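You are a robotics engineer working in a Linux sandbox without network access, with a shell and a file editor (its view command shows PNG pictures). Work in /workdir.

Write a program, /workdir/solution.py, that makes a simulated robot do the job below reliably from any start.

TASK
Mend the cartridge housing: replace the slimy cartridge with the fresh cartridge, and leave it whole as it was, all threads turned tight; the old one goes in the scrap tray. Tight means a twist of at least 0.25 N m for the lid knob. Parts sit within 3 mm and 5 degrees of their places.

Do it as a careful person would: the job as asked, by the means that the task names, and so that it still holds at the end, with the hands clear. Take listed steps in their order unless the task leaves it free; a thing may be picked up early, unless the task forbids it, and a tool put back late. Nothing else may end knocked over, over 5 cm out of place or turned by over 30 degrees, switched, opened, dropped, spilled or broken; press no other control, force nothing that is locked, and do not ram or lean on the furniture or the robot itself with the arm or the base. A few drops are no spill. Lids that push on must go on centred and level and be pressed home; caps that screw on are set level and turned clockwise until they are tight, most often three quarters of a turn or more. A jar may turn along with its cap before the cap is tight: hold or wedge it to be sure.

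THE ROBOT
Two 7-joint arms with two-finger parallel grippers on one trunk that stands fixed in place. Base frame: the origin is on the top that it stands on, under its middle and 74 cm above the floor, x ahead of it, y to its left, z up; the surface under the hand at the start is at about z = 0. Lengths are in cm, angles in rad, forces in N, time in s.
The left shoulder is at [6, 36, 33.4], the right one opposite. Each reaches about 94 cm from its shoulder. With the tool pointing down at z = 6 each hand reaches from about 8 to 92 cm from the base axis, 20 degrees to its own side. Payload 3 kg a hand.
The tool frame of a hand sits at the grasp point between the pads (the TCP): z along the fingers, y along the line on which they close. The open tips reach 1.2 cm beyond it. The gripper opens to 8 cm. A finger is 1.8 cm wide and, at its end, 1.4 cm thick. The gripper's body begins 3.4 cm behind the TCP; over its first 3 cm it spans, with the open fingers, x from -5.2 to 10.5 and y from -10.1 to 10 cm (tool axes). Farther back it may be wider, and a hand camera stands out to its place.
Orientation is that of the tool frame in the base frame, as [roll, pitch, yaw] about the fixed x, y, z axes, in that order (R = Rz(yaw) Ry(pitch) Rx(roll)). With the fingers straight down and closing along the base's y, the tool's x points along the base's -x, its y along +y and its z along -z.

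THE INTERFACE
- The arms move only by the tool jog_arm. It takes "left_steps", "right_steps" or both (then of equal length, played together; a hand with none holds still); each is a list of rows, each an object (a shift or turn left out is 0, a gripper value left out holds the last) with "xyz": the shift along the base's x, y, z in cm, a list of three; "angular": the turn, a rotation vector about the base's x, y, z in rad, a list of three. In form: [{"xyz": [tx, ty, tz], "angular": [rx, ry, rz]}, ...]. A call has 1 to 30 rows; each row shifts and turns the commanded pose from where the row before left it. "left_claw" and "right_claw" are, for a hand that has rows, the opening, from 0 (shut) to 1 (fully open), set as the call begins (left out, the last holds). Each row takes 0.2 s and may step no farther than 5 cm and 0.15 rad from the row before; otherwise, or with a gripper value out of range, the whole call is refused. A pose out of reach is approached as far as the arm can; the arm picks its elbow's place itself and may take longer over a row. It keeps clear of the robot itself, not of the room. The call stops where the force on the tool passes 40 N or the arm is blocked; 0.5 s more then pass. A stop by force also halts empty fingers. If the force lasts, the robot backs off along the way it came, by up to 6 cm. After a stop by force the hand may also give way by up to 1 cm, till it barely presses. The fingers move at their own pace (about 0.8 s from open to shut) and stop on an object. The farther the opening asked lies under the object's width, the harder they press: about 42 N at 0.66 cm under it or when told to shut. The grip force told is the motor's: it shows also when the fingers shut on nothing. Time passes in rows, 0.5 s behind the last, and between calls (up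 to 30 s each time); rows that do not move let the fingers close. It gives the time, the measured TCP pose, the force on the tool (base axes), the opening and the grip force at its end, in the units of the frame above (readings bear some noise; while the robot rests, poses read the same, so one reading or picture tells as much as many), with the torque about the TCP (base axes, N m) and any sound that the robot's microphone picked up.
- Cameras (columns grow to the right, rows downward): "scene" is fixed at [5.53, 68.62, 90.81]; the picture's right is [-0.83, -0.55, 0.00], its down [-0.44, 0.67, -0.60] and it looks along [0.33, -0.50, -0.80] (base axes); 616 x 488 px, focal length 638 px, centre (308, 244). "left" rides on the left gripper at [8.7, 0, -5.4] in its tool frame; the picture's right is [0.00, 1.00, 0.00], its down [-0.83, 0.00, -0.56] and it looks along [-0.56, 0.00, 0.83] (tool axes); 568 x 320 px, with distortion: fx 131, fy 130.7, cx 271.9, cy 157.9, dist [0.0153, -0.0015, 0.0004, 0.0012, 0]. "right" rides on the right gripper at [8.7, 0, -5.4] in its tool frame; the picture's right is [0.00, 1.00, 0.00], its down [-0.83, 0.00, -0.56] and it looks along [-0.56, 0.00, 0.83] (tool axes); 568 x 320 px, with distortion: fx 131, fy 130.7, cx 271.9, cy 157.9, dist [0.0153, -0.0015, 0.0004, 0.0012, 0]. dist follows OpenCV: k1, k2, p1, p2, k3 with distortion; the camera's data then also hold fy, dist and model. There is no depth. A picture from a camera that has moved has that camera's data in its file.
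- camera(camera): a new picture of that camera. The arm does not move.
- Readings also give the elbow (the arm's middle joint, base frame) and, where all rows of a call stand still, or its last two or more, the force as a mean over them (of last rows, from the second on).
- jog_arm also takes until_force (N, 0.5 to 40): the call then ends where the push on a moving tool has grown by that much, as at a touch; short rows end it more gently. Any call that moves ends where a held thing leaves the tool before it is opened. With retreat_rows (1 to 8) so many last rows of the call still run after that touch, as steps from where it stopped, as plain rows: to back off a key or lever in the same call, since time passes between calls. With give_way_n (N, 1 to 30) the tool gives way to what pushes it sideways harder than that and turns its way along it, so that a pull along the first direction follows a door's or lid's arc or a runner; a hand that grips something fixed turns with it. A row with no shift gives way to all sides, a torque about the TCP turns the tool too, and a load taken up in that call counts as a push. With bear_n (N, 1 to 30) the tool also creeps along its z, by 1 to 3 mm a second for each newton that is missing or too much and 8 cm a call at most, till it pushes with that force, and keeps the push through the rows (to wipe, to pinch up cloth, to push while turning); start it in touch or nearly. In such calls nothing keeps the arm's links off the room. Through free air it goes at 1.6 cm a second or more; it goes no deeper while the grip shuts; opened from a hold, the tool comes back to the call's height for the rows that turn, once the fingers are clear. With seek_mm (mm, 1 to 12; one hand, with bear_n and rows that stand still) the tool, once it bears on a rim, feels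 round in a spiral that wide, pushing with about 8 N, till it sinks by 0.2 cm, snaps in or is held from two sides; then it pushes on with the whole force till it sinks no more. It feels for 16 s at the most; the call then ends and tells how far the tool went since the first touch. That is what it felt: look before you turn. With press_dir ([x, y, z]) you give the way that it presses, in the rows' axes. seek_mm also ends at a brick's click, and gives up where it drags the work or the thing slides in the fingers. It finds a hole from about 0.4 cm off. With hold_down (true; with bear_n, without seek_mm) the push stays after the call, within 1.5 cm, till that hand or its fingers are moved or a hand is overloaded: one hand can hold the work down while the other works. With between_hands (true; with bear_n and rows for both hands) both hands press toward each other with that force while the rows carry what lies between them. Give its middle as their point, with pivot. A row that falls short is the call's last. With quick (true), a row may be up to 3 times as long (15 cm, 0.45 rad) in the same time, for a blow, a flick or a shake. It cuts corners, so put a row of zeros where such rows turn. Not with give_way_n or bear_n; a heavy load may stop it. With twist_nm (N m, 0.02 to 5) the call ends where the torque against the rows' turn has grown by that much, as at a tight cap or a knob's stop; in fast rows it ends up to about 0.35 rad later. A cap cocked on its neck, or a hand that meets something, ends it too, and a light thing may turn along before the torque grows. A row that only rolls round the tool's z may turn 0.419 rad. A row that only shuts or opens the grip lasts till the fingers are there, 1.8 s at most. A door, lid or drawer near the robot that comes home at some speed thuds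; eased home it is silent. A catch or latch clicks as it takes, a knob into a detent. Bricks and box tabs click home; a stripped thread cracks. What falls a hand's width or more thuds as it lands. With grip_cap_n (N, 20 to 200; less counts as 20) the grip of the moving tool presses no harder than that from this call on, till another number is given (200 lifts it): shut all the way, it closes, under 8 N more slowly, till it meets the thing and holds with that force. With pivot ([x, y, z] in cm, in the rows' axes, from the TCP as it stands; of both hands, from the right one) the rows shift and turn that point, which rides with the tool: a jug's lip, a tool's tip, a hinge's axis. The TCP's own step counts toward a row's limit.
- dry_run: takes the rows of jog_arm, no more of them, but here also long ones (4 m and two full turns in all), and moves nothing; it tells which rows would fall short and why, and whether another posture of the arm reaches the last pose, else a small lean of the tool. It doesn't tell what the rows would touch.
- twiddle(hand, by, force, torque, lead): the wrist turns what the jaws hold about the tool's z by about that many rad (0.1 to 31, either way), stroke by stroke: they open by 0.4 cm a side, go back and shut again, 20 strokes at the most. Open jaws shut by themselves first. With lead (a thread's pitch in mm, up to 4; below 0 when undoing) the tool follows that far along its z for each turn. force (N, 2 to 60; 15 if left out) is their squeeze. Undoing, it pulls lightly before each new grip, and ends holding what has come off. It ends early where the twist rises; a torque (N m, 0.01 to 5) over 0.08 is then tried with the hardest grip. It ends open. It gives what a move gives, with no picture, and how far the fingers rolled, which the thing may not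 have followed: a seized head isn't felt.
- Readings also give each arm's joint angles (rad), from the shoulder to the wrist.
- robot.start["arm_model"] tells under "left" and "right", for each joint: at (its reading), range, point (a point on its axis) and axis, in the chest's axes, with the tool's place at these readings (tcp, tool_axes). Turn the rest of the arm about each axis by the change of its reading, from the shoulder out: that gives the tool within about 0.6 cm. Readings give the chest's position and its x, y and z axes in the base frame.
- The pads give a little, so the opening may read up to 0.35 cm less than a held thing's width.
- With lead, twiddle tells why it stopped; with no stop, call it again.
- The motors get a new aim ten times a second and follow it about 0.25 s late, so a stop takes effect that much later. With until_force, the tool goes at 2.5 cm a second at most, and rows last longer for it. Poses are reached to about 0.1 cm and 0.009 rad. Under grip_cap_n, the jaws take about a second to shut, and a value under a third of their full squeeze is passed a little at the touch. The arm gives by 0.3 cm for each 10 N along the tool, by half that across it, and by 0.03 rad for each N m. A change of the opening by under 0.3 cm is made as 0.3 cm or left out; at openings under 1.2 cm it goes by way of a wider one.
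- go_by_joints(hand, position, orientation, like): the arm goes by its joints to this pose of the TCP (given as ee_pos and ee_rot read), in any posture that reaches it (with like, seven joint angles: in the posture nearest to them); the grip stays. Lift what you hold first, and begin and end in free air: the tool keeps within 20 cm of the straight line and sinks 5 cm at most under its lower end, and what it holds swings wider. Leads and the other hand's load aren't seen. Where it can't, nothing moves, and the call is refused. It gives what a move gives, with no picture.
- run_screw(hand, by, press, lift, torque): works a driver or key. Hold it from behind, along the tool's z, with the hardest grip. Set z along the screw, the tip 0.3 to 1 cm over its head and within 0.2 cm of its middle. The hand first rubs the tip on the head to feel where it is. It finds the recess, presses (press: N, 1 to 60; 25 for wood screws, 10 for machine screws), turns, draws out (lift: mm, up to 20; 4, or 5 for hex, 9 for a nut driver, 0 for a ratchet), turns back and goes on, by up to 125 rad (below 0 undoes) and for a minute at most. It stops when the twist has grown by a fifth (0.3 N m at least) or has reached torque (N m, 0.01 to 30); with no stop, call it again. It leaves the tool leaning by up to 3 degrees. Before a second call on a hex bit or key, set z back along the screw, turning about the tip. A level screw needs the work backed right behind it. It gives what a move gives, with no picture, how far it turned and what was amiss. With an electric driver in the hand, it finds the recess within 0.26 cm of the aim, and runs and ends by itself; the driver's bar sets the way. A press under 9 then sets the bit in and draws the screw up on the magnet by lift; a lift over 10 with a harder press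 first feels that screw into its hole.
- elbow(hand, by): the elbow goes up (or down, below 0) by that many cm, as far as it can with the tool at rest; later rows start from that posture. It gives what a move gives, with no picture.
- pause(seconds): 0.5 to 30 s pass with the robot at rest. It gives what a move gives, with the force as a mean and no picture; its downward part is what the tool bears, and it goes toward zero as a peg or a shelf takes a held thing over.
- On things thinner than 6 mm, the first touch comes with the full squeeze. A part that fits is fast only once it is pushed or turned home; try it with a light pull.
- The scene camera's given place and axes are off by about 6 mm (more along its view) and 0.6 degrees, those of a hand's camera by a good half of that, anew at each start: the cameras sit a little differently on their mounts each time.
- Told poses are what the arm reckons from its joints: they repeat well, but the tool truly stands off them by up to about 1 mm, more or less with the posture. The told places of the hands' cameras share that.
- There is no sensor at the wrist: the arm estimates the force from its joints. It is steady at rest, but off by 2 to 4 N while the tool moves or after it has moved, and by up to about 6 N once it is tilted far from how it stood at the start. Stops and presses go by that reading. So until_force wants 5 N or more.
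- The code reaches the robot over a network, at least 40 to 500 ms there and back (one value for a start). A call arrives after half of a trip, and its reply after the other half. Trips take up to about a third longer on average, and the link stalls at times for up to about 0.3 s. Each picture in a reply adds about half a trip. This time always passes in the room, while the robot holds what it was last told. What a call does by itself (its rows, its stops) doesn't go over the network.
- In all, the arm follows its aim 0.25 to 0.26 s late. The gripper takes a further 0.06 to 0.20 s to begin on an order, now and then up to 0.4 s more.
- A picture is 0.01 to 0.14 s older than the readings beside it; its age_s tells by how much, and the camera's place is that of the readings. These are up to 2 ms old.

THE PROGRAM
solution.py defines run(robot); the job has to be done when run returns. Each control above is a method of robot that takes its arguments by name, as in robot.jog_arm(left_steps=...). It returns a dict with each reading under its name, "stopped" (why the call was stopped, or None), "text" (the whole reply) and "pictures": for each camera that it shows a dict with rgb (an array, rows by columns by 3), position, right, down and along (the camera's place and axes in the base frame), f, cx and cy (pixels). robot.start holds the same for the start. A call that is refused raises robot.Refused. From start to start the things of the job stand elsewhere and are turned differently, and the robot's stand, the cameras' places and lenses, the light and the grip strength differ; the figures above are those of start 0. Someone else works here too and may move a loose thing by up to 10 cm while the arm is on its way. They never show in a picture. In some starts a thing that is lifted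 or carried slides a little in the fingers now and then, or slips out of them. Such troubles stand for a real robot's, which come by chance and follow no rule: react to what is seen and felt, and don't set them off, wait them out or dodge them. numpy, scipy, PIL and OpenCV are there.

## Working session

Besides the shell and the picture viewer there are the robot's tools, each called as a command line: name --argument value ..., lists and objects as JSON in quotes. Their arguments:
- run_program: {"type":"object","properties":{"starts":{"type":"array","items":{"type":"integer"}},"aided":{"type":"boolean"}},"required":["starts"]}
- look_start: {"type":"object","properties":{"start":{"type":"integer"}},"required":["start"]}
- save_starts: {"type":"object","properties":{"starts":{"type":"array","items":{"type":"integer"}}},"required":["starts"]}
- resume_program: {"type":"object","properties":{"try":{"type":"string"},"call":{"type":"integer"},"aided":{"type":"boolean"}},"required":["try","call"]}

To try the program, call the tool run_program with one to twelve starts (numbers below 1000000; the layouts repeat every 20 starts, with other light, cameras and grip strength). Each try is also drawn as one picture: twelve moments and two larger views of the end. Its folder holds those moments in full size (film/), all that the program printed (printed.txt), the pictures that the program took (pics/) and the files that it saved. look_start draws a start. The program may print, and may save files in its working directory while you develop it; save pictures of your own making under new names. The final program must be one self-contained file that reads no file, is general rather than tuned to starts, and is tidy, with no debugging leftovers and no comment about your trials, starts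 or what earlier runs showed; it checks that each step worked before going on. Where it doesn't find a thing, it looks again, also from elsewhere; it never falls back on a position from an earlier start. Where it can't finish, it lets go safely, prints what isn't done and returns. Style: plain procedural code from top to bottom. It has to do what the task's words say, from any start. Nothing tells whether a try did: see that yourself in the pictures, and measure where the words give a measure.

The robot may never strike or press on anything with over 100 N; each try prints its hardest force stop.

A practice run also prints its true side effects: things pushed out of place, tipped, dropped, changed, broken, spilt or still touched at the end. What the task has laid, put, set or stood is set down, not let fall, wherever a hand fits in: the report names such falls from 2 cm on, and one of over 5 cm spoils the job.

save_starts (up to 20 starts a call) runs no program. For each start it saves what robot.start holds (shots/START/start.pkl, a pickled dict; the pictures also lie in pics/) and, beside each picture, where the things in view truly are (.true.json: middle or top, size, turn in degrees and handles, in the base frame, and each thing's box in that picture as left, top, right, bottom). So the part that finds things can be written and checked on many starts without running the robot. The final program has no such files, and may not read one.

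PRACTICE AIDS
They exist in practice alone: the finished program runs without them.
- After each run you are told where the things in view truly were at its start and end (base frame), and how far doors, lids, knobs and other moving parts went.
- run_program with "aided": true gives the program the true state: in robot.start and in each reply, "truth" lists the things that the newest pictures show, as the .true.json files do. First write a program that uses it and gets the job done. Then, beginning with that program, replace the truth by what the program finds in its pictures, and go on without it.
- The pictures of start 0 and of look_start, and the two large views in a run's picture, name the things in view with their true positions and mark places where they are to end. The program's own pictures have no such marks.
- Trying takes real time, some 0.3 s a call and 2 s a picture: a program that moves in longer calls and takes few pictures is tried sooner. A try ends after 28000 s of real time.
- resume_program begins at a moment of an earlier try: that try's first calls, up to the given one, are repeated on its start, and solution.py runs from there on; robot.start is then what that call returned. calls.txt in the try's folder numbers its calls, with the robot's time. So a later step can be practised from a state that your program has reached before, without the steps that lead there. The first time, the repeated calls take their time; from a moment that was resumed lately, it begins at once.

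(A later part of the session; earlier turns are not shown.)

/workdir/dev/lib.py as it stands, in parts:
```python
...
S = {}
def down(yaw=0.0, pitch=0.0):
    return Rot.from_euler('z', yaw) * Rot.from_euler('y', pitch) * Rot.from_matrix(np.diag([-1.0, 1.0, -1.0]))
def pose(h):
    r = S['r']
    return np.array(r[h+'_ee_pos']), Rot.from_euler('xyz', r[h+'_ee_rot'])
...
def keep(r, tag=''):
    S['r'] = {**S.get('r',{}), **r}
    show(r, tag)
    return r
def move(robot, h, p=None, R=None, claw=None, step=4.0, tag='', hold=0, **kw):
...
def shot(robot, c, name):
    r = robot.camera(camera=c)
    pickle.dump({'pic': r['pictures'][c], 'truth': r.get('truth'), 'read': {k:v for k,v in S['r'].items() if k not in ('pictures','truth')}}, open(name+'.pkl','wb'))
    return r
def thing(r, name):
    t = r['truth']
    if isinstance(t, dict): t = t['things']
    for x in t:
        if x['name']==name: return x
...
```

run_program --starts '[0,5]' --aided true

```text
start 0: the program ran to its end; ended at 267 s after 20 calls; force stops 0; side effects: none; picture: runs/014_start0/film.png
truly, at the start (base frame, cm): fresh cartridge middle [24.7, -15.4, 6.3], turned 170.0 degrees; housing lid middle [35.0, 10.0, 15.6], turned -90.0 degrees; lid knob middle [35.0, 10.0, 19.9], turned -90.0 degrees; scrap top [37.7, 37.7, 0.4], turned -98.0 degrees; leaflet middle [60.5, 34.2, 13.3], turned -85.0 degrees; scrap tray middle [37.7, 37.7, 1.5], turned -98.0 degrees; housing tank middle [35.0, 10.0, 9.9], turned -90.0 degrees
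truly, at the end (base frame, cm): fresh cartridge middle [24.7, -15.4, 6.3], turned 170.0 degrees; housing lid middle [35.0, 10.0, 15.6], turned -90.0 degrees; lid knob middle [35.0, 10.0, 19.9], turned -40.0 degrees; scrap top [37.7, 37.7, 0.4], turned -98.0 degrees; housing tank middle [35.0, 10.0, 9.9], turned -90.0 degrees; spacer comb middle [18.0, 26.0, 1.0], turned -99.0 degrees; scrap tray middle [37.7, 37.7, 1.5], turned -98.0 degrees; leaflet middle [60.5, 34.2, 13.3], turned -85.0 degrees
0.38, 1.44, 0.29]
right_moment: [-0.14, 0.14, -0.12]
right_finger_gap: 6.68
right_grip_force: 0.0
right_joint angles: [0.356, 0.19, 0.658, 2.227, -0.171, 0.757, -0.675]
right_elbow: [15.91, -26.91, 63.18]
chest position: [-0.01, -0.01, 33.38]
chest axes: [[1.0, 0.0, 0.0], [0.0, 1.0, 0.0], [0.0, 0.0, 1.0]]
fingers rolled: 12.497
strokes: 5
twiddle t=243.2 stop=None r p[35.07, 10.02, 20.36] r[-3.14, 0.005, -1.286] F[0.0, 0.6, 0.8] M[-0.49, -0.03, -0.26] gap6.68 gf0.1
    TEXT: ['fingers rolled: 12.497', 'strokes: 6']
    lid knob [35.0, 10.0, 19.9] -14.0 0 [18.5, 21.3]
6]
right_contact_force: [0.0, 0.6, 0.8]
right_mean force: [-0.12, 0.47, 0.71]
right_moment: [-0.49, -0.03, -0.26]
right_finger_gap: 6.68
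right_grip_force: 0.1
right_joint angles: [0.419, 0.192, 0.593, 2.224, -0.154, 0.759, -0.74]
right_elbow: [15.8, -26.62, 63.11]
chest position: [-0.01, -0.01, 33.38]
chest axes: [[1.0, 0.0, 0.0], [0.0, 1.0, 0.0], [0.0, 0.0, 1.0]]
fingers rolled: 12.497
strokes: 6
twiddle t=257.9 stop=the twist at the wrist rose to the torque asked for r p[35.06, 10.03, 20.32] r[-3.14, 0.007, -1.686] F[1.1, 1.0, 1.5] M[-0.36, -0.01, -0.16] gap6.68 gf0.0
    TEXT: ['fingers rolled: 0.209', 'strokes: 2']
    lid knob [35.0, 10.0, 19.9] -37.0 0 [18.5, 21.3]
1.03, 1.13, 1.59]
right_moment: [-0.36, -0.01, -0.16]
right_finger_gap: 6.68
right_grip_force: 0.0
right_joint angles: [0.463, 0.187, 0.55, 2.225, -0.141, 0.752, -0.347]
right_elbow: [15.5, -26.41, 63.09]
chest position: [-0.01, -0.01, 33.38]
chest axes: [[1.0, 0.0, 0.0], [0.0, 1.0, 0.0], [0.0, 0.0, 1.0]]
fingers rolled: 0.209
strokes: 2
stopped: the twist at the wrist rose to the torque asked for
move t=260.0 stop=None r p[35.05, 10.03, 20.31] r[-3.14, 0.007, -1.686] F[1.2, 0.4, 2.4] M[-0.65, -0.19, -0.39] gap4.36 gf41.6
turn t=262.2 stop=None r p[35.05, 10.03, 20.31] r[-3.138, 0.007, -1.742] F[-0.4, -0.9, 3.1] M[-0.2, 0.48, 0.21] gap4.34 gf42.1
    lid knob [35.0, 10.0, 19.9] -40.0 0 [18.5, 21.3]
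turn t=263.2 stop=stopped in row 2 (right hand): the torque grew by the amount asked; the commanded pose is now the measured one r p[35.03, 10.04, 20.31] r[-3.138, 0.007, -1.745] F[-0.8, 0.6, 0.7] M[-0.51, -0.77, -0.58] gap4.34 gf42.2
    lid knob [35.0, 10.0, 19.9] -40.0 0 [18.5, 21.3]
move t=265.6 stop=None r p[35.03, 10.04, 20.31] r[-3.14, 0.007, -1.745] F[0.0, 1.3, 0.9] M[-0.42, 0.03, -0.21] gap7.15 gf0.1
move t=266.9 stop=None r p[35.03, 10.08, 30.35] r[-3.14, 0.009, -1.745] F[1.1, 1.7, 0.5] M[-0.38, 0.03, -0.04] gap7.15 gf0.0

start 5: the program ran to its end; ended at 267 s after 24 calls; force stops 0; side effects: none; picture: runs/014_start5/film.png
truly, at the start (base frame, cm): fresh cartridge middle [34.5, -32.9, 6.3], turned -110.0 degrees; housing lid middle [25.0, -10.0, 15.6], turned -90.0 degrees; lid knob middle [25.0, -10.0, 19.9], turned -90.0 degrees; scrap top [25.0, 19.9, 0.4], turned -92.0 degrees; leaflet middle [52.4, 25.3, 13.3], turned -101.0 degrees
truly, at the end (base frame, cm): fresh cartridge middle [34.5, -32.9, 6.3], turned -110.0 degrees; housing lid middle [24.9, -10.2, 15.6], turned -92.0 degrees; lid knob middle [24.8, -10.2, 19.9], turned 155.0 degrees; scrap top [25.0, 19.9, 0.4], turned -92.0 degrees; housing tank middle [24.8, -10.2, 9.9], turned -92.0 degrees; spacer comb middle [8.0, 6.0, 1.0], turned -99.0 degrees; scrap tray middle [25.0, 19.9, 1.5], turned -92.0 degrees
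1.3]
force: [0.98, -0.11, 1.79]
right_moment: [-0.02, 0.05, 0.18]
right_finger_gap: 6.7
right_grip_force: 0.1
right_joint angles: [0.461, -0.559, 0.55, 2.913, 0.449, 0.773, 0.956]
right_elbow: [-5.6, -36.91, 63.9]
chest position: [0.01, -0.0, 33.4]
chest axes: [[1.0, 0.0, 0.0], [0.0, 1.0, 0.0], [0.0, 0.0, 1.0]]
fingers rolled: 2.81
strokes: 3
stopped: the twist at the wrist rose to the torque asked for
move t=257.0 stop=None r p[25.01, -10.06, 20.55] r[3.138, -0.028, 2.789] F[1.6, -0.9, 0.9] M[0.64, 0.24, 0.37] gap4.38 gf42.7
turn t=258.1 stop=stopped in row 3 (right hand): the torque grew by the amount asked; the commanded pose is now the measured one r p[25.01, -10.09, 20.55] r[3.138, -0.028, 2.775] F[3.1, 3.7, -0.1] M[-0.3, 0.6, -0.01] gap4.35 gf43.3
    lid knob [25.0, -10.1, 19.9] 158.0 0 [18.5, 21.3]
turn t=259.3 stop=stopped in row 3 (right hand): the torque grew by the amount asked; the commanded pose is now the measured one r p[24.97, -10.12, 20.54] r[3.14, -0.026, 2.756] F[1.7, -0.1, 0.2] M[0.01, 0.41, 0.2] gap4.35 gf43.1
    lid knob [24.9, -10.1, 19.9] 157.0 0 [18.5, 21.3]
turn t=260.5 stop=stopped in row 3 (right hand): the torque grew by the amount asked; the commanded pose is now the measured one r p[24.95, -10.15, 20.54] r[3.14, -0.026, 2.747] F[-1.9, -6.3, 3.5] M[0.07, -0.04, -0.22] gap4.35 gf42.4
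    lid knob [24.9, -10.1, 19.9] 157.0 0 [18.5, 21.3]
turn t=261.6 stop=stopped in row 3 (right hand): the torque grew by the amount asked; the commanded pose is now the measured one r p[24.95, -10.2, 20.56] r[3.14, -0.026, 2.735] F[2.8, -2.9, 0.9] M[0.46, 0.27, 0.01] gap4.35 gf42.6
    lid knob [24.9, -10.2, 19.9] 156.0 0 [18.5, 21.3]
turn t=262.7 stop=stopped in row 3 (right hand): the torque grew by the amount asked; the commanded pose is now the measured one r p[24.91, -10.23, 20.56] r[3.14, -0.026, 2.726] F[3.5, 4.1, -0.2] M[0.27, -0.03, -0.07] gap4.35 gf42.9
    lid knob [24.9, -10.2, 19.9] 156.0 0 [18.5, 21.3]
turn t=263.8 stop=stopped in row 3 (right hand): the torque grew by the amount asked; the commanded pose is now the measured one r p[24.91, -10.25, 20.56] r[3.141, -0.026, 2.716] F[3.9, 2.7, 0.5] M[-0.3, 0.46, -0.18] gap4.35 gf42.6
    lid knob [24.8, -10.2, 19.9] 155.0 0 [18.5, 21.3]
move t=266.2 stop=None r p[24.87, -10.23, 20.54] r[3.141, -0.026, 2.717] F[0.4, 0.1, -0.2] M[-0.06, -0.04, 0.01] gap7.15 gf0.0
move t=267.4 stop=None r p[24.86, -10.29, 30.59] r[3.14, -0.026, 2.717] F[0.0, 0.4, 0.9] M[-0.16, -0.16, -0.12] gap7.15 gf0.2
```

```bash
cd /workdir; grep -v -E '^(right_|left_|chest|[0-9 .,-]*\]|force)' runs/014_start0/printed.txt | cut -c1-220 | head -70; echo; grep -v -E '^(right_|left_|chest|[0-9 .,-]*\]|force)' runs/014_start5/printed.txt | cut -c1-220 | head -60
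```

```text
start t=0.0 stop=None r p[57.69, -0.9, 40.89] r[-3.141, 0.001, -3.141] F[0.0, 0.0, 0.0] M[0.0, 0.0, 0.0] gap8.0 gf0.0
move t=1.8 stop=None r p[57.69, -0.9, 40.89] r[3.14, 0.001, -3.141] F[0.1, 0.0, 0.3] M[-0.04, 0.07, -0.06] gap8.0 gf0.1
move t=4.0 stop=None r p[29.97, -5.03, 38.04] r[-3.136, -0.712, -2.845] F[-1.4, -1.0, 2.1] M[-0.08, -0.34, -0.04] gap8.0 gf0.1
move t=6.0 stop=None r p[35.02, 10.08, 27.99] r[3.142, -0.012, -2.611] F[-0.8, 1.5, 0.4] M[-0.28, 0.04, 0.06] gap6.8 gf0.1
move t=7.4 stop=None r p[34.99, 9.96, 20.57] r[3.138, 0.007, -2.62] F[-1.2, 1.8, 0.8] M[-0.34, -0.1, -0.19] gap6.8 gf0.1
twiddle t=77.7 stop=None r p[35.04, 10.0, 20.78] r[-3.129, -0.001, -0.183] F[0.7, 1.1, 0.3] M[-0.15, 0.08, -0.1] gap6.7 gf0.1
    TEXT: ['fingers rolled: -14.992', 'strokes: 6']
    lid knob [35.0, 10.0, 20.2] 50.0 0 [18.8, 21.6]
fingers rolled: -14.992
strokes: 6
twiddle t=131.3 stop=it has come off its thread and is still held r p[35.03, 9.98, 21.43] r[3.136, -0.01, 1.747] F[-0.5, 2.2, -1.0] M[-0.41, -0.02, -0.24] gap4.38 gf20.5
    TEXT: ['fingers rolled: -11.345', 'strokes: 5']
    lid knob [35.0, 10.0, 20.9] -20.0 1 [19.5, 22.4]
e: [-0.5, 2.2, -1.0]
fingers rolled: -11.345
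strokes: 5
stopped: it has come off its thread and is still held
move t=132.7 stop=None r p[35.01, 9.99, 25.51] r[3.136, -0.01, 1.745] F[-0.4, 0.9, -0.6] M[-0.14, 0.09, -0.14] gap4.36 gf40.8
    lid knob [35.0, 10.0, 25.0] -20.0 1 [23.6, 26.4]
move t=134.3 stop=None r p[35.06, 9.99, 22.14] r[3.136, -0.01, 1.747] F[-1.2, 1.8, -0.4] M[-0.43, -0.28, -0.08] gap4.36 gf41.1
    lid knob [35.1, 10.0, 21.6] -20.0 1 [20.2, 23.1]
move t=137.8 stop=stopped in row 15 (right hand): the force on the tool changed by as much as was asked; the commanded pose now lies on the row's line, as far along as the tool got r p[35.06, 10.03, 20.91] r[-3.14, -0.00
    lid knob [35.0, 10.0, 20.4] -20.0 0 [19.0, 21.8]
twiddle t=185.0 stop=None r p[35.04, 10.0, 20.68] r[-3.133, 0.007, -1.337] F[0.5, 1.3, 0.3] M[-0.14, 0.14, -0.12] gap6.68 gf0.0
    TEXT: ['fingers rolled: 12.497', 'strokes: 5']
    lid knob [35.0, 10.0, 20.2] -17.0 0 [18.8, 21.6]
fingers rolled: 12.497
strokes: 5
twiddle t=243.2 stop=None r p[35.07, 10.02, 20.36] r[-3.14, 0.005, -1.286] F[0.0, 0.6, 0.8] M[-0.49, -0.03, -0.26] gap6.68 gf0.1
    TEXT: ['fingers rolled: 12.497', 'strokes: 6']
    lid knob [35.0, 10.0, 19.9] -14.0 0 [18.5, 21.3]
fingers rolled: 12.497
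strokes: 6
twiddle t=257.9 stop=the twist at the wrist rose to the torque asked for r p[35.06, 10.03, 20.32] r[-3.14, 0.007, -1.686] F[1.1, 1.0, 1.5] M[-0.36, -0.01, -0.16] gap6.68 gf0.0
    TEXT: ['fingers rolled: 0.209', 'strokes: 2']
    lid knob [35.0, 10.0, 19.9] -37.0 0 [18.5, 21.3]
fingers rolled: 0.209
strokes: 2
stopped: the twist at the wrist rose to the torque asked for
move t=260.0 stop=None r p[35.05, 10.03, 20.31] r[-3.14, 0.007, -1.686] F[1.2, 0.4, 2.4] M[-0.65, -0.19, -0.39] gap4.36 gf41.6
turn t=262.2 stop=None r p[35.05, 10.03, 20.31] r[-3.138, 0.007, -1.742] F[-0.4, -0.9, 3.1] M[-0.2, 0.48, 0.21] gap4.34 gf42.1
    lid knob [35.0, 10.0, 19.9] -40.0 0 [18.5, 21.3]
turn t=263.2 stop=stopped in row 2 (right hand): the torque grew by the amount asked; the commanded pose is now the measured one r p[35.03, 10.04, 20.31] r[-3.138, 0.007, -1.745] F[-0.8, 0.6, 0.7] M[-0.51, -0.77, -0.58] 
    lid knob [35.0, 10.0, 19.9] -40.0 0 [18.5, 21.3]
move t=265.6 stop=None r p[35.03, 10.04, 20.31] r[-3.14, 0.007, -1.745] F[0.0, 1.3, 0.9] M[-0.42, 0.03, -0.21] gap7.15 gf0.1
move t=266.9 stop=None r p[35.03, 10.08, 30.35] r[-3.14, 0.009, -1.745] F[1.1, 1.7, 0.5] M[-0.38, 0.03, -0.04] gap7.15 gf0.0

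start t=0.0 stop=None r p[46.96, -37.96, 40.03] r[3.141, 0.0, -3.141] F[0.0, 0.0, 0.0] M[0.0, 0.0, 0.0] gap8.0 gf0.0
move t=3.5 stop=None r p[46.96, -37.95, 40.03] r[3.141, 0.0, -3.141] F[-0.3, 0.8, -0.8] M[-0.11, -0.04, -0.09] gap8.0 gf0.0
move t=6.1 stop=None r p[29.9, -5.02, 38.0] r[-3.135, -0.716, -2.846] F[1.9, -1.8, -0.8] M[0.14, 0.17, -0.16] gap8.0 gf0.0
move t=8.1 stop=None r p[25.05, -9.91, 27.93] r[3.138, 0.0, -2.62] F[1.2, -0.1, -0.1] M[-0.07, -0.09, 0.12] gap6.8 gf0.1
move t=9.5 stop=None r p[24.96, -10.09, 20.65] r[-3.14, 0.004, -2.611] F[0.7, 0.2, 0.7] M[-0.02, 0.2, 0.26] gap6.8 gf0.1
twiddle t=78.3 stop=None r p[25.01, -9.99, 20.95] r[-3.138, 0.001, -0.178] F[1.4, -1.6, 0.8] M[0.01, 0.16, 0.12] gap6.7 gf0.1
    TEXT: ['fingers rolled: -14.992', 'strokes: 6']
    lid knob [25.0, -10.0, 20.2] 50.0 0 [18.8, 21.6]
fingers rolled: -14.992
strokes: 6
twiddle t=130.9 stop=it has come off its thread and is still held r p[24.99, -10.03, 21.68] r[-3.133, 0.005, 1.915] F[2.8, -0.8, 0.8] M[-0.02, 0.13, 0.03] gap4.4 gf16.8
    TEXT: ['fingers rolled: -11.519', 'strokes: 5']
    lid knob [25.0, -10.0, 20.9] -10.0 0 [19.5, 22.4]
ct_force: [2.8, -0.8, 0.8]
fingers rolled: -11.519
strokes: 5
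stopped: it has come off its thread and is still held
move t=132.3 stop=None r p[24.93, -10.03, 25.68] r[-3.133, 0.005, 1.915] F[1.5, -2.3, 0.2] M[0.17, 0.08, -0.06] gap4.35 gf41.7
    lid knob [24.9, -10.0, 24.9] -10.0 0 [23.5, 26.3]
move t=133.9 stop=None r p[25.12, -9.98, 22.48] r[-3.133, 0.005, 1.915] F[1.1, -1.2, 1.9] M[0.08, -0.05, 0.34] gap4.35 gf41.5
    lid knob [25.1, -10.0, 21.8] -10.0 0 [20.4, 23.2]
move t=137.5 stop=stopped in row 15 (right hand): the force on the tool changed by as much as was asked; the commanded pose now lies on the row's line, as far along as the tool got r p[25.01, -10.03, 21.13] r[-3.133, 0.0
    lid knob [25.0, -10.0, 20.4] -10.0 0 [19.0, 21.8]
twiddle t=182.6 stop=None r p[25.01, -10.07, 20.94] r[3.126, -0.005, -1.169] F[1.7, -0.8, 0.3] M[0.05, 0.12, 0.08] gap6.7 gf0.1
    TEXT: ['fingers rolled: 12.497', 'strokes: 5']
    lid knob [25.0, -10.0, 20.2] -7.0 0 [18.8, 21.6]
fingers rolled: 12.497
strokes: 5
twiddle t=228.0 stop=None r p[24.99, -10.07, 20.61] r[-3.133, -0.01, 2.023] F[0.8, -1.2, -1.4] M[0.12, -0.08, -0.03] gap6.7 gf0.0
    TEXT: ['fingers rolled: 12.497', 'strokes: 5']
    lid knob [25.0, -10.0, 20.0] -4.0 0 [18.6, 21.4]
fingers rolled: 12.497
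strokes: 5
twiddle t=254.8 stop=the twist at the wrist rose to the torque asked for r p[24.99, -10.05, 20.55] r[3.137, -0.028, 2.792] F[1.0, -0.2, 1.6] M[-0.02, 0.05, 0.18] gap6.7 gf0.1
    TEXT: ['fingers rolled: 2.81', 'strokes: 3']
    lid knob [24.9, -10.0, 19.9] 159.0 0 [18.5, 21.3]
fingers rolled: 2.81
strokes: 3
stopped: the twist at the wrist rose to the torque asked for
move t=257.0 stop=None r p[25.01, -10.06, 20.55] r[3.138, -0.028, 2.789] F[1.6, -0.9, 0.9] M[0.64, 0.24, 0.37] gap4.38 gf42.7
turn t=258.1 stop=stopped in row 3 (right hand): the torque grew by the amount asked; the commanded pose is now the measured one r p[25.01, -10.09, 20.55] r[3.138, -0.028, 2.775] F[3.1, 3.7, -0.1] M[-0.3, 0.6, -0.01] gap
    lid knob [25.0, -10.1, 19.9] 158.0 0 [18.5, 21.3]
turn t=259.3 stop=stopped in row 3 (right hand): the torque grew by the amount asked; the commanded pose is now the measured one r p[24.97, -10.12, 20.54] r[3.14, -0.026, 2.756] F[1.7, -0.1, 0.2] M[0.01, 0.41, 0.2] gap4.
    lid knob [24.9, -10.1, 19.9] 157.0 0 [18.5, 21.3]
turn t=260.5 stop=stopped in row 3 (right hand): the torque grew by the amount asked; the commanded pose is now the measured one r p[24.95, -10.15, 20.54] r[3.14, -0.026, 2.747] F[-1.9, -6.3, 3.5] M[0.07, -0.04, -0.22] g
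    lid knob [24.9, -10.1, 19.9] 157.0 0 [18.5, 21.3]
turn t=261.6 stop=stopped in row 3 (right hand): the torque grew by the amount asked; the commanded pose is now the measured one r p[24.95, -10.2, 20.56] r[3.14, -0.026, 2.735] F[2.8, -2.9, 0.9] M[0.46, 0.27, 0.01] gap4.
    lid knob [24.9, -10.2, 19.9] 156.0 0 [18.5, 21.3]
turn t=262.7 stop=stopped in row 3 (right hand): the torque grew by the amount asked; the commanded pose is now the measured one r p[24.91, -10.23, 20.56] r[3.14, -0.026, 2.726] F[3.5, 4.1, -0.2] M[0.27, -0.03, -0.07] ga
    lid knob [24.9, -10.2, 19.9] 156.0 0 [18.5, 21.3]
turn t=263.8 stop=stopped in row 3 (right hand): the torque grew by the amount asked; the commanded pose is now the measured one r p[24.91, -10.25, 20.56] r[3.141, -0.026, 2.716] F[3.9, 2.7, 0.5] M[-0.3, 0.46, -0.18] gap
    lid knob [24.8, -10.2, 19.9] 155.0 0 [18.5, 21.3]
move t=266.2 stop=None r p[24.87, -10.23, 20.54] r[3.141, -0.026, 2.717] F[0.4, 0.1, -0.2] M[-0.06, -0.04, 0.01] gap7.15 gf0.0
move t=267.4 stop=None r p[24.86, -10.29, 30.59] r[3.14, -0.026, 2.717] F[0.0, 0.4, 0.9] M[-0.16, -0.16, -0.12] gap7.15 gf0.2
```

View /workdir/runs/014_start5/film.png

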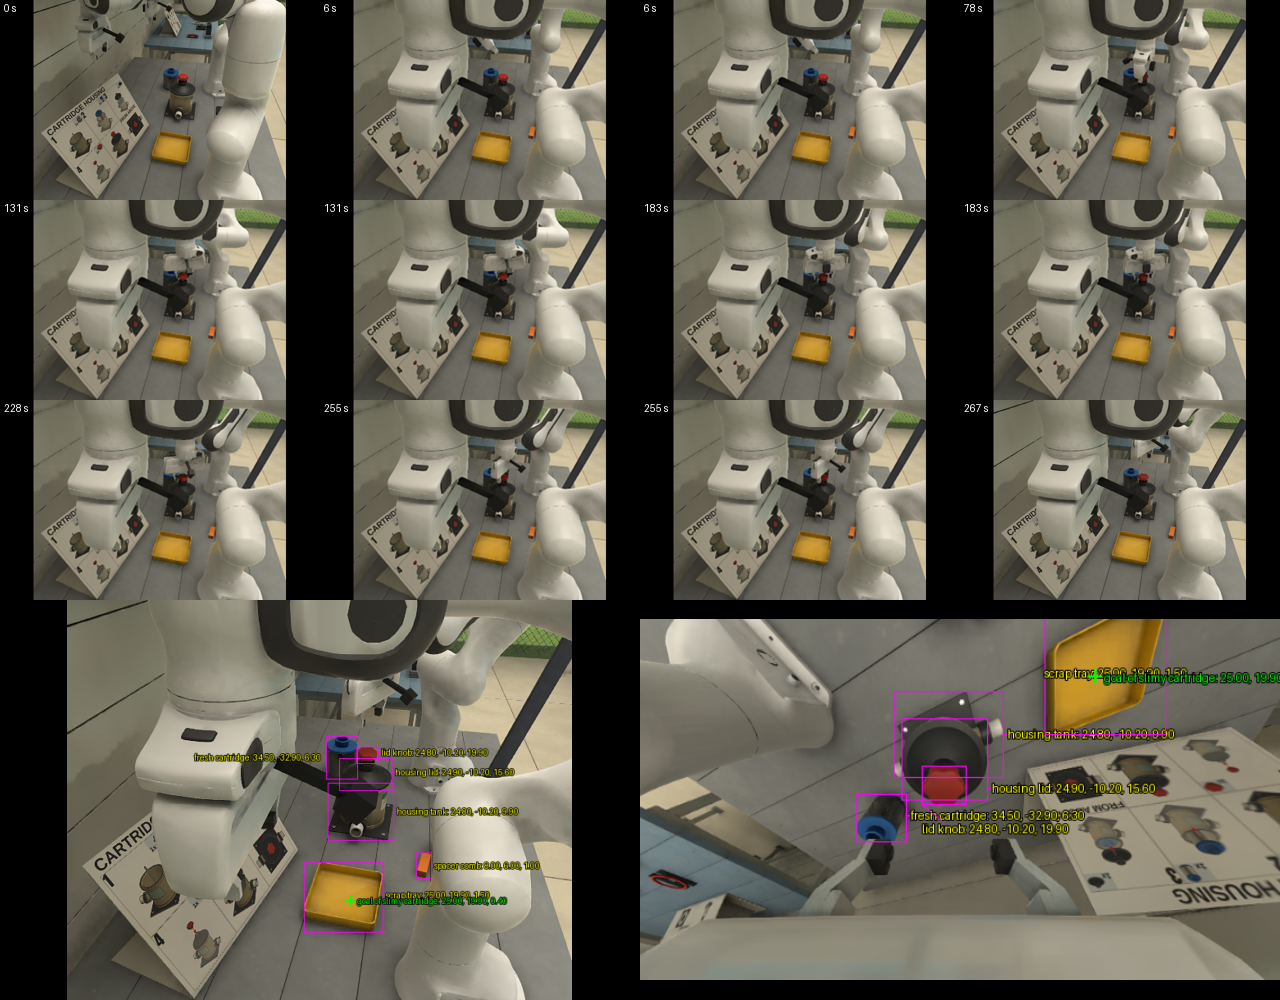

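```bash
cd /workdir; cat > dev/e12.py <<'EOF'
def run(robot):
    global show
    S['hands']=('right',)
    h='right'
    keep(robot.start,'start')
    show=lambda r,tag='': None
    move(robot,'left',[30,55,45],down(0))
    move(robot,h,[30,-5,38],down(0.3,np.radians(41)))
    r=shot(robot,h,'a'); c=np.array(thing(r,'lid knob')['centre'])*[1,1,0]
    R=down(np.radians(30))
    move(robot,h,c+[0,0,28],R,claw=0.85)
    move(robot,h,c+[0,0,20.6],R,step=2)
    def tw(by,tq,lead=1.25):
        kw={'torque':tq} if tq else {}
        r=keep(robot.twiddle(hand=h,by=by,force=20,lead=np.sign(by)*lead,**kw))
        print(by,tq,'t%.0f'%r['time'],(r['stopped'] or '')[:45],r.get('fingers rolled'),'knob',thing(r,'lid knob')['yaw'],'lid',thing(r,'housing lid')['yaw'],'tank',thing(r,'housing tank')['yaw'],thing(r,'housing tank')['centre'],r.get('heard'))
        return r
    for tq in (0.1,0.2,0.3,0.4,0.6):
        r=tw(-0.3,tq)
        if not r['stopped']: break
    print([k for k in r if not k.startswith(('left','right'))])
    tw(-2,None)
    for tq in (0.1,0.2,0.3,0.4,0.5,0.6,0.8,1.0,1.4):
        r=tw(3 if tq==0.1 else 0.6,tq)
        if abs(thing(r,'housing tank')['yaw']+90)>5: break
    for tq in (0.1,0.2,0.3,0.4,0.6,0.8):
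        r=tw(-0.3,tq)
        if not r['stopped']: break
    r=move(robot,h,pose(h)[0]+[0,0,10])
EOF
cat dev/lib.py dev/e12.py > solution.py
```

```text
(no output)
```

run_program --starts '[0,5,8]' --aided true

```text
start 0: the program ran to its end; ended at 221 s after 22 calls; force stops 0; side effects: none; picture: runs/015_start0/film.png
truly, at the start (base frame, cm): fresh cartridge middle [24.7, -15.4, 6.3], turned 170.0 degrees; housing lid middle [35.0, 10.0, 15.6], turned -90.0 degrees; lid knob middle [35.0, 10.0, 19.9], turned -90.0 degrees; scrap top [37.7, 37.7, 0.4], turned -98.0 degrees; leaflet middle [60.5, 34.2, 13.3], turned -85.0 degrees; scrap tray middle [37.7, 37.7, 1.5], turned -98.0 degrees; housing tank middle [35.0, 10.0, 9.9], turned -90.0 degrees
truly, at the end (base frame, cm): fresh cartridge middle [24.7, -15.4, 6.3], turned 170.0 degrees; housing lid middle [34.7, 9.3, 15.6], turned -116.0 degrees; lid knob middle [34.7, 9.3, 19.9], turned -134.0 degrees; scrap top [37.7, 37.7, 0.4], turned -98.0 degrees; housing tank middle [34.7, 9.3, 9.9], turned -116.0 degrees; spacer comb middle [18.0, 26.0, 1.0], turned -99.0 degrees; scrap tray middle [37.7, 37.7, 1.5], turned -98.0 degrees; leaflet middle [60.5, 34.2, 13.3], turned -85.0 degrees
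start t=0.0 stop=None r p[57.69, -0.9, 40.89] r[-3.141, 0.001, -3.141] F[0.0, 0.0, 0.0] M[0.0, 0.0, 0.0] gap8.0 gf0.0
-0.3 0.1 t15  -0.297 knob -73.0 lid -90.0 tank -90.0 [35.0, 10.0, 9.9] None
['stopped', 'text', 'time', 'chest position', 'chest axes', 'fingers rolled', 'strokes', 'truth', 'pictures']
-2 None t26  -2.007 knob 42.0 lid -90.0 tank -90.0 [35.0, 10.0, 9.9] None
3 0.1 t44 the twist at the wrist rose to the torque ask 2.269 knob -93.0 lid -90.0 tank -90.0 [35.0, 10.0, 9.9] None
0.6 0.2 t58 the twist at the wrist rose to the torque ask 0.017 knob -98.0 lid -90.0 tank -90.0 [35.0, 10.0, 9.9] None
0.6 0.3 t72 the twist at the wrist rose to the torque ask 0.017 knob -107.0 lid -90.0 tank -90.0 [35.0, 10.0, 9.9] None
0.6 0.4 t86 the twist at the wrist rose to the torque ask 0.017 knob -110.0 lid -90.0 tank -90.0 [35.0, 10.0, 9.9] None
0.6 0.5 t100 the twist at the wrist rose to the torque ask 0.017 knob -113.0 lid -90.0 tank -90.0 [35.0, 10.0, 9.9] None
0.6 0.6 t114 the twist at the wrist rose to the torque ask 0.017 knob -123.0 lid -90.0 tank -90.0 [35.0, 10.0, 9.9] None
0.6 0.8 t128 the twist at the wrist rose to the torque ask 0.017 knob -129.0 lid -91.0 tank -91.0 [34.9, 10.0, 9.9] None
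0.6 1.0 t144  0.593 knob -150.0 lid -111.0 tank -111.0 [34.6, 9.8, 9.9] None
-0.3 0.1 t158 the twist at the wrist rose to the torque ask -0.017 knob -154.0 lid -114.0 tank -114.0 [34.5, 9.5, 9.9] None
-0.3 0.2 t172 the twist at the wrist rose to the torque ask -0.017 knob -152.0 lid -113.0 tank -113.0 [34.5, 9.5, 9.9] None
-0.3 0.3 t186 the twist at the wrist rose to the torque ask 0.0 knob -151.0 lid -114.0 tank -114.0 [34.6, 9.4, 9.9] None
-0.3 0.4 t199 the twist at the wrist rose to the torque ask -0.017 knob -150.0 lid -114.0 tank -114.0 [34.7, 9.4, 9.9] None
-0.3 0.6 t213 the twist at the wrist rose to the torque ask -0.017 knob -148.0 lid -116.0 tank -116.0 [34.7, 9.3, 9.9] None
-0.3 0.8 t220  -0.297 knob -134.0 lid -116.0 tank -116.0 [34.7, 9.3, 9.9] None

start 5: the program ran to its end; ended at 242 s after 23 calls; force stops 0; side effects: none; picture: runs/015_start5/film.png
truly, at the start (base frame, cm): fresh cartridge middle [34.5, -32.9, 6.3], turned -110.0 degrees; housing lid middle [25.0, -10.0, 15.6], turned -90.0 degrees; lid knob middle [25.0, -10.0, 19.9], turned -90.0 degrees; scrap top [25.0, 19.9, 0.4], turned -92.0 degrees; leaflet middle [52.4, 25.3, 13.3], turned -101.0 degrees
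truly, at the end (base frame, cm): fresh cartridge middle [34.5, -32.9, 6.3], turned -110.0 degrees; housing lid middle [23.7, -10.7, 15.6], turned -97.0 degrees; lid knob middle [23.7, -10.7, 19.9], turned -134.0 degrees; scrap top [25.0, 19.9, 0.4], turned -92.0 degrees; housing tank middle [23.7, -10.7, 9.9], turned -97.0 degrees; spacer comb middle [8.0, 6.0, 1.0], turned -99.0 degrees; scrap tray middle [25.0, 19.9, 1.5], turned -92.0 degrees
start t=0.0 stop=None r p[46.96, -37.96, 40.03] r[3.141, 0.0, -3.141] F[0.0, 0.0, 0.0] M[0.0, 0.0, 0.0] gap8.0 gf0.0
-0.3 0.1 t17  -0.297 knob -73.0 lid -90.0 tank -90.0 [25.0, -10.0, 9.9] None
['stopped', 'text', 'time', 'chest position', 'chest axes', 'fingers rolled', 'strokes', 'truth', 'pictures']
-2 None t28  -2.007 knob 42.0 lid -90.0 tank -90.0 [25.0, -10.0, 9.9] None
3 0.1 t54 the twist at the wrist rose to the torque ask 2.129 knob -94.0 lid -90.0 tank -90.0 [25.0, -10.0, 9.9] None
0.6 0.2 t68 the twist at the wrist rose to the torque ask 0.017 knob -97.0 lid -90.0 tank -90.0 [25.0, -10.0, 9.9] None
0.6 0.3 t82 the twist at the wrist rose to the torque ask 0.017 knob -107.0 lid -90.0 tank -90.0 [25.0, -10.0, 9.9] None
0.6 0.4 t96 the twist at the wrist rose to the torque ask 0.017 knob -112.0 lid -90.0 tank -90.0 [25.0, -10.0, 9.9] None
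0.6 0.5 t110 the twist at the wrist rose to the torque ask 0.017 knob -116.0 lid -90.0 tank -90.0 [25.0, -10.0, 9.9] None
0.6 0.6 t124 the twist at the wrist rose to the torque ask 0.017 knob -121.0 lid -89.0 tank -89.0 [25.0, -10.0, 9.9] None
0.6 0.8 t137 the twist at the wrist rose to the torque ask 0.017 knob -126.0 lid -89.0 tank -89.0 [25.0, -10.1, 9.9] None
0.6 1.0 t151 the twist at the wrist rose to the torque ask 0.017 knob -130.0 lid -91.0 tank -91.0 [24.9, -10.1, 9.9] None
0.6 1.4 t159  0.593 knob -155.0 lid -115.0 tank -115.0 [24.8, -10.2, 9.9] None
-0.3 0.1 t172 the twist at the wrist rose to the torque ask 0.0 knob -159.0 lid -118.0 tank -118.0 [24.6, -10.2, 9.9] None
-0.3 0.2 t185 the twist at the wrist rose to the torque ask -0.017 knob -161.0 lid -120.0 tank -120.0 [24.5, -10.1, 9.9] None
-0.3 0.3 t199 the twist at the wrist rose to the torque ask -0.017 knob -159.0 lid -118.0 tank -118.0 [24.3, -10.2, 9.9] None
-0.3 0.4 t212 the twist at the wrist rose to the torque ask -0.017 knob -158.0 lid -117.0 tank -117.0 [24.1, -10.3, 9.9] None
-0.3 0.6 t226 the twist at the wrist rose to the torque ask -0.087 knob -152.0 lid -111.0 tank -111.0 [23.9, -10.5, 9.9] None
-0.3 0.8 t241  -0.297 knob -134.0 lid -97.0 tank -97.0 [23.7, -10.7, 9.9] None

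start 8: the program ran to its end; ended at 198 s after 21 calls; force stops 0; side effects: none; picture: runs/015_start8/film.png
truly, at the start (base frame, cm): fresh cartridge middle [17.7, -20.6, 6.3], turned -121.0 degrees; housing lid middle [30.0, 5.0, 15.6], turned -90.0 degrees; lid knob middle [30.0, 5.0, 19.9], turned -90.0 degrees; scrap top [26.0, 32.4, 0.4], turned -92.0 degrees; leaflet middle [49.8, 42.6, 13.3], turned -94.0 degrees; housing tank middle [30.0, 5.0, 9.9], turned -90.0 degrees
truly, at the end (base frame, cm): fresh cartridge middle [17.7, -20.6, 6.3], turned -121.0 degrees; housing lid middle [29.6, 4.5, 15.6], turned -107.0 degrees; lid knob middle [29.6, 4.5, 19.9], turned -126.0 degrees; scrap top [26.0, 32.4, 0.4], turned -92.0 degrees; housing tank middle [29.6, 4.5, 9.9], turned -107.0 degrees; spacer comb middle [13.0, 21.0, 1.0], turned -99.0 degrees; scrap tray middle [26.0, 32.4, 1.5], turned -92.0 degrees; leaflet middle [49.8, 42.6, 13.3], turned -94.0 degrees
start t=0.0 stop=None r p[49.86, -15.0, 38.23] r[3.14, 0.0, -3.14] F[0.0, 0.0, 0.0] M[0.0, 0.0, 0.0] gap7.99 gf0.0
-0.3 0.1 t16  -0.297 knob -73.0 lid -90.0 tank -90.0 [30.0, 5.0, 9.9] None
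['stopped', 'text', 'time', 'chest position', 'chest axes', 'fingers rolled', 'strokes', 'truth', 'pictures']
-2 None t27  -2.007 knob 42.0 lid -90.0 tank -90.0 [30.0, 5.0, 9.9] None
3 0.1 t44 the twist at the wrist rose to the torque ask 2.251 knob -94.0 lid -90.0 tank -90.0 [30.0, 5.0, 9.9] None
0.6 0.2 t58 the twist at the wrist rose to the torque ask 0.017 knob -100.0 lid -90.0 tank -90.0 [30.0, 5.0, 9.9] None
0.6 0.3 t71 the twist at the wrist rose to the torque ask 0.017 knob -105.0 lid -90.0 tank -90.0 [30.0, 5.0, 9.9] None
0.6 0.4 t84 the twist at the wrist rose to the torque ask 0.017 knob -110.0 lid -90.0 tank -90.0 [30.0, 5.0, 9.9] None
0.6 0.5 t98 the twist at the wrist rose to the torque ask 0.157 knob -122.0 lid -90.0 tank -90.0 [30.0, 5.0, 9.9] None
0.6 0.6 t111 the twist at the wrist rose to the torque ask 0.017 knob -124.0 lid -90.0 tank -90.0 [30.0, 5.0, 9.9] None
0.6 0.8 t126  0.593 knob -143.0 lid -106.0 tank -106.0 [29.6, 4.8, 9.9] None
-0.3 0.1 t138 the twist at the wrist rose to the torque ask -0.017 knob -145.0 lid -108.0 tank -108.0 [29.5, 4.6, 9.9] None
-0.3 0.2 t152 the twist at the wrist rose to the torque ask -0.017 knob -144.0 lid -108.0 tank -108.0 [29.6, 4.6, 9.9] None
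-0.3 0.3 t164 the twist at the wrist rose to the torque ask 0.0 knob -143.0 lid -108.0 tank -108.0 [29.6, 4.6, 9.9] None
-0.3 0.4 t178 the twist at the wrist rose to the torque ask -0.017 knob -142.0 lid -108.0 tank -108.0 [29.6, 4.5, 9.9] None
-0.3 0.6 t191 the twist at the wrist rose to the torque ask -0.017 knob -138.0 lid -107.0 tank -107.0 [29.6, 4.5, 9.9] None
-0.3 0.8 t197  -0.297 knob -126.0 lid -107.0 tank -107.0 [29.6, 4.5, 9.9] None
```

```bash
cd /workdir; for s in 2 7 0; do echo == $s; cut -c1-230 runs/013_start$s/printed.txt; done; ls runs/013_start2; 
```

```text
== 2
start t=0.0 stop=None r p[50.97, -23.45, 37.39] r[3.141, 0.0, -3.14] F[0.0, 0.0, 0.0] M[0.0, 0.0, 0.0] gap8.01 gf0.1
0 41 g4.05/37 d[-0.0, -0.0, -5.8] y277 t0 | g4.05/37 d[0.0, 0.0, -5.8] y277 t0 | g4.05/38 d[-0.0, 0.0, -5.8] y277 t0
1 41 g3.98/40 d[-0.2, 0.0, -5.9] y273 t0 | g3.98/38 d[-0.1, -0.1, -6.0] y274 t1
2 41 g3.92/42 d[-0.1, -0.0, -5.8] y271 t0 | g3.92/42 d[-0.1, -0.0, -5.9] y271 t0
3 41 g3.89/42 d[-0.1, -0.1, -5.9] y267 t0 | g3.89/42 d[-0.1, -0.0, -5.9] y267 t0
4 0 g0.00/29 d[-0.0, -0.1, -10.8] y264 t0 | g0.00/29 d[0.0, -0.1, -10.9] y264 t0
5 41 g3.85/42 d[-0.0, -0.0, -5.9] y260 t0 | g3.85/42 d[0.0, 0.0, -5.9] y261 t0
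   !! stopped in row 4 (right hand): the held thing left the tool; the commanded pose is now the measured one None
6 41 g3.81/42 d[-0.1, -0.0, -5.9] y257 t0 | g0.11/0 d[0.4, -2.8, -17.7] y257 t0
7 41 g3.85/41 d[-0.1, -0.1, -5.9] y254 t0 | g3.85/41 d[-0.0, -0.0, -5.9] y254 t0
8 41 g3.85/42 d[-0.1, -0.1, -5.8] y251 t0 | g3.85/42 d[-0.1, -0.0, -5.9] y251 t0
9 0 g0.00/32 d[-0.2, -0.1, -10.8] y247 t0 | g0.00/33 d[-0.2, -0.0, -10.9] y247 t0
== 7
start t=0.0 stop=None r p[53.91, -32.69, 40.33] r[-3.138, 0.004, -3.136] F[0.0, 0.0, 0.0] M[0.0, 0.0, 0.0] gap8.01 gf0.0
0 41 g4.13/32 d[-0.1, 0.0, -5.9] y351 t0 | g4.11/32 d[-0.1, -0.0, -5.9] y351 t0 | g4.11/32 d[-0.0, -0.0, -5.9] y351 t1
1 41 g4.06/34 d[-0.1, 0.0, -5.9] y347 t0 | g4.06/34 d[-0.1, 0.1, -6.0] y347 t0 | g4.06/34 d[-0.0, 0.0, -6.0] y346 t0
   !! stopped in row 2 (right hand): the force on the tool passed its limit at 40 N (the readings are from after the stop); the commanded pose is now the measured one None
   !! stopped in row 4 (right hand): the held thing left the tool; the commanded pose is now the measured one None
2 41 g4.05/34 d[-0.1, 0.0, -5.8] y342 t0 | g0.66/0 d[0.8, 0.0, -15.9] y346 t0
   !! stopped in row 4 (right hand): the held thing left the tool; the commanded pose is now the measured one thud
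3 41 g4.01/33 d[-0.1, 0.0, -5.9] y343 t0 | g0.00/0 d[2.2, -0.8, -17.7] y347 t0
4 0 g3.96/34 d[-0.1, 0.0, -5.7] y344 t0 | g3.94/34 d[-0.0, 0.1, -5.7] y344 t0
5 41 g4.00/34 d[-0.0, 0.0, -5.9] y341 t0 | g4.00/34 d[0.0, 0.1, -5.9] y341 t0
6 41 g4.03/34 d[-0.3, -0.1, -5.9] y338 t0 | g4.03/34 d[-0.2, -0.1, -5.9] y338 t1 | g4.03/35 d[-0.2, -0.1, -6.0] y338 t0
7 41 g4.06/34 d[-0.1, -0.1, -5.9] y335 t0 | g4.06/34 d[-0.2, -0.1, -5.9] y335 t0 | g4.06/34 d[-0.1, -0.1, -5.9] y335 t0
8 41 g4.08/34 d[-0.1, 0.0, -5.9] y331 t0 | g4.08/33 d[-0.1, 0.1, -5.9] y331 t0 | g4.08/34 d[-0.2, -0.0, -5.9] y331 t0
9 0 g4.10/34 d[-0.1, 0.0, -5.6] y328 t0 | g4.10/34 d[-0.0, 0.1, -5.7] y328 t0 | g4.10/34 d[-0.1, -0.0, -5.6] y328 t0
== 0
start t=0.0 stop=None r p[57.69, -0.9, 40.89] r[-3.141, 0.001, -3.141] F[0.0, 0.0, 0.0] M[0.0, 0.0, 0.0] gap8.0 gf0.0
0 41 g4.10/41 d[-0.2, -0.1, -6.0] y137 t0 | g4.10/41 d[-0.1, -0.1, -6.0] y137 t1 | g4.10/41 d[-0.2, -0.0, -6.0] y137 t0
1 41 g4.10/39 d[-0.1, -0.1, -5.9] y134 t0 | g4.10/40 d[-0.0, 0.0, -5.9] y134 t0 | g4.09/39 d[-0.1, -0.1, -6.0] y134 t0
2 41 g4.12/42 d[-0.1, -0.1, -5.9] y131 t0 | g4.12/42 d[-0.1, -0.1, -5.9] y131 t0 | g4.12/42 d[-0.1, -0.1, -5.9] y131 t0
3 41 g4.16/40 d[-0.1, -0.1, -5.8] y128 t0 | g4.16/41 d[-0.1, -0.0, -5.8] y129 t0 | g4.16/41 d[-0.1, -0.1, -5.8] y128 t0
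   !! stopped in row 1 (right hand): the force on the tool passed its limit at 40 N (the readings are from after the stop); the commanded pose is now the measured one None
4 0 g4.19/42 d[-0.2, -0.1, -5.7] y126 t0 | g4.18/41 d[-0.1, -0.1, -5.8] y126 t0 | g4.18/42 d[-0.2, -0.1, -5.7] y125 t1
5 41 g4.20/42 d[-0.1, -0.0, -5.8] y123 t0 | g4.20/42 d[-0.0, -0.1, -5.9] y123 t1 | g4.20/42 d[-0.1, -0.2, -5.9] y123 t1
6 41 g4.19/42 d[-0.1, -0.0, -5.9] y119 t0 | g4.19/42 d[-0.0, 0.0, -6.0] y119 t0 | g4.19/42 d[-0.1, -0.0, -6.0] y118 t0
7 41 g4.18/41 d[-0.0, -0.0, -5.9] y115 t0 | g4.18/42 d[0.0, -0.1, -5.9] y115 t0 | g4.18/42 d[-0.1, -0.2, -5.9] y116 t1
8 41 g4.15/41 d[-0.1, -0.1, -5.8] y112 t0 | g4.15/42 d[-0.1, -0.1, -5.9] y112 t0 | g4.15/42 d[-0.1, -0.1, -5.9] y112 t0
9 0 g4.10/42 d[-0.1, -0.1, -5.7] y108 t0 | g4.10/42 d[-0.1, -0.0, -5.7] y109 t1 | g4.10/41 d[-0.1, -0.1, -5.7] y108 t1
a.pkl
calls.txt
film
film.png
pics
printed.txt
solution.py
```

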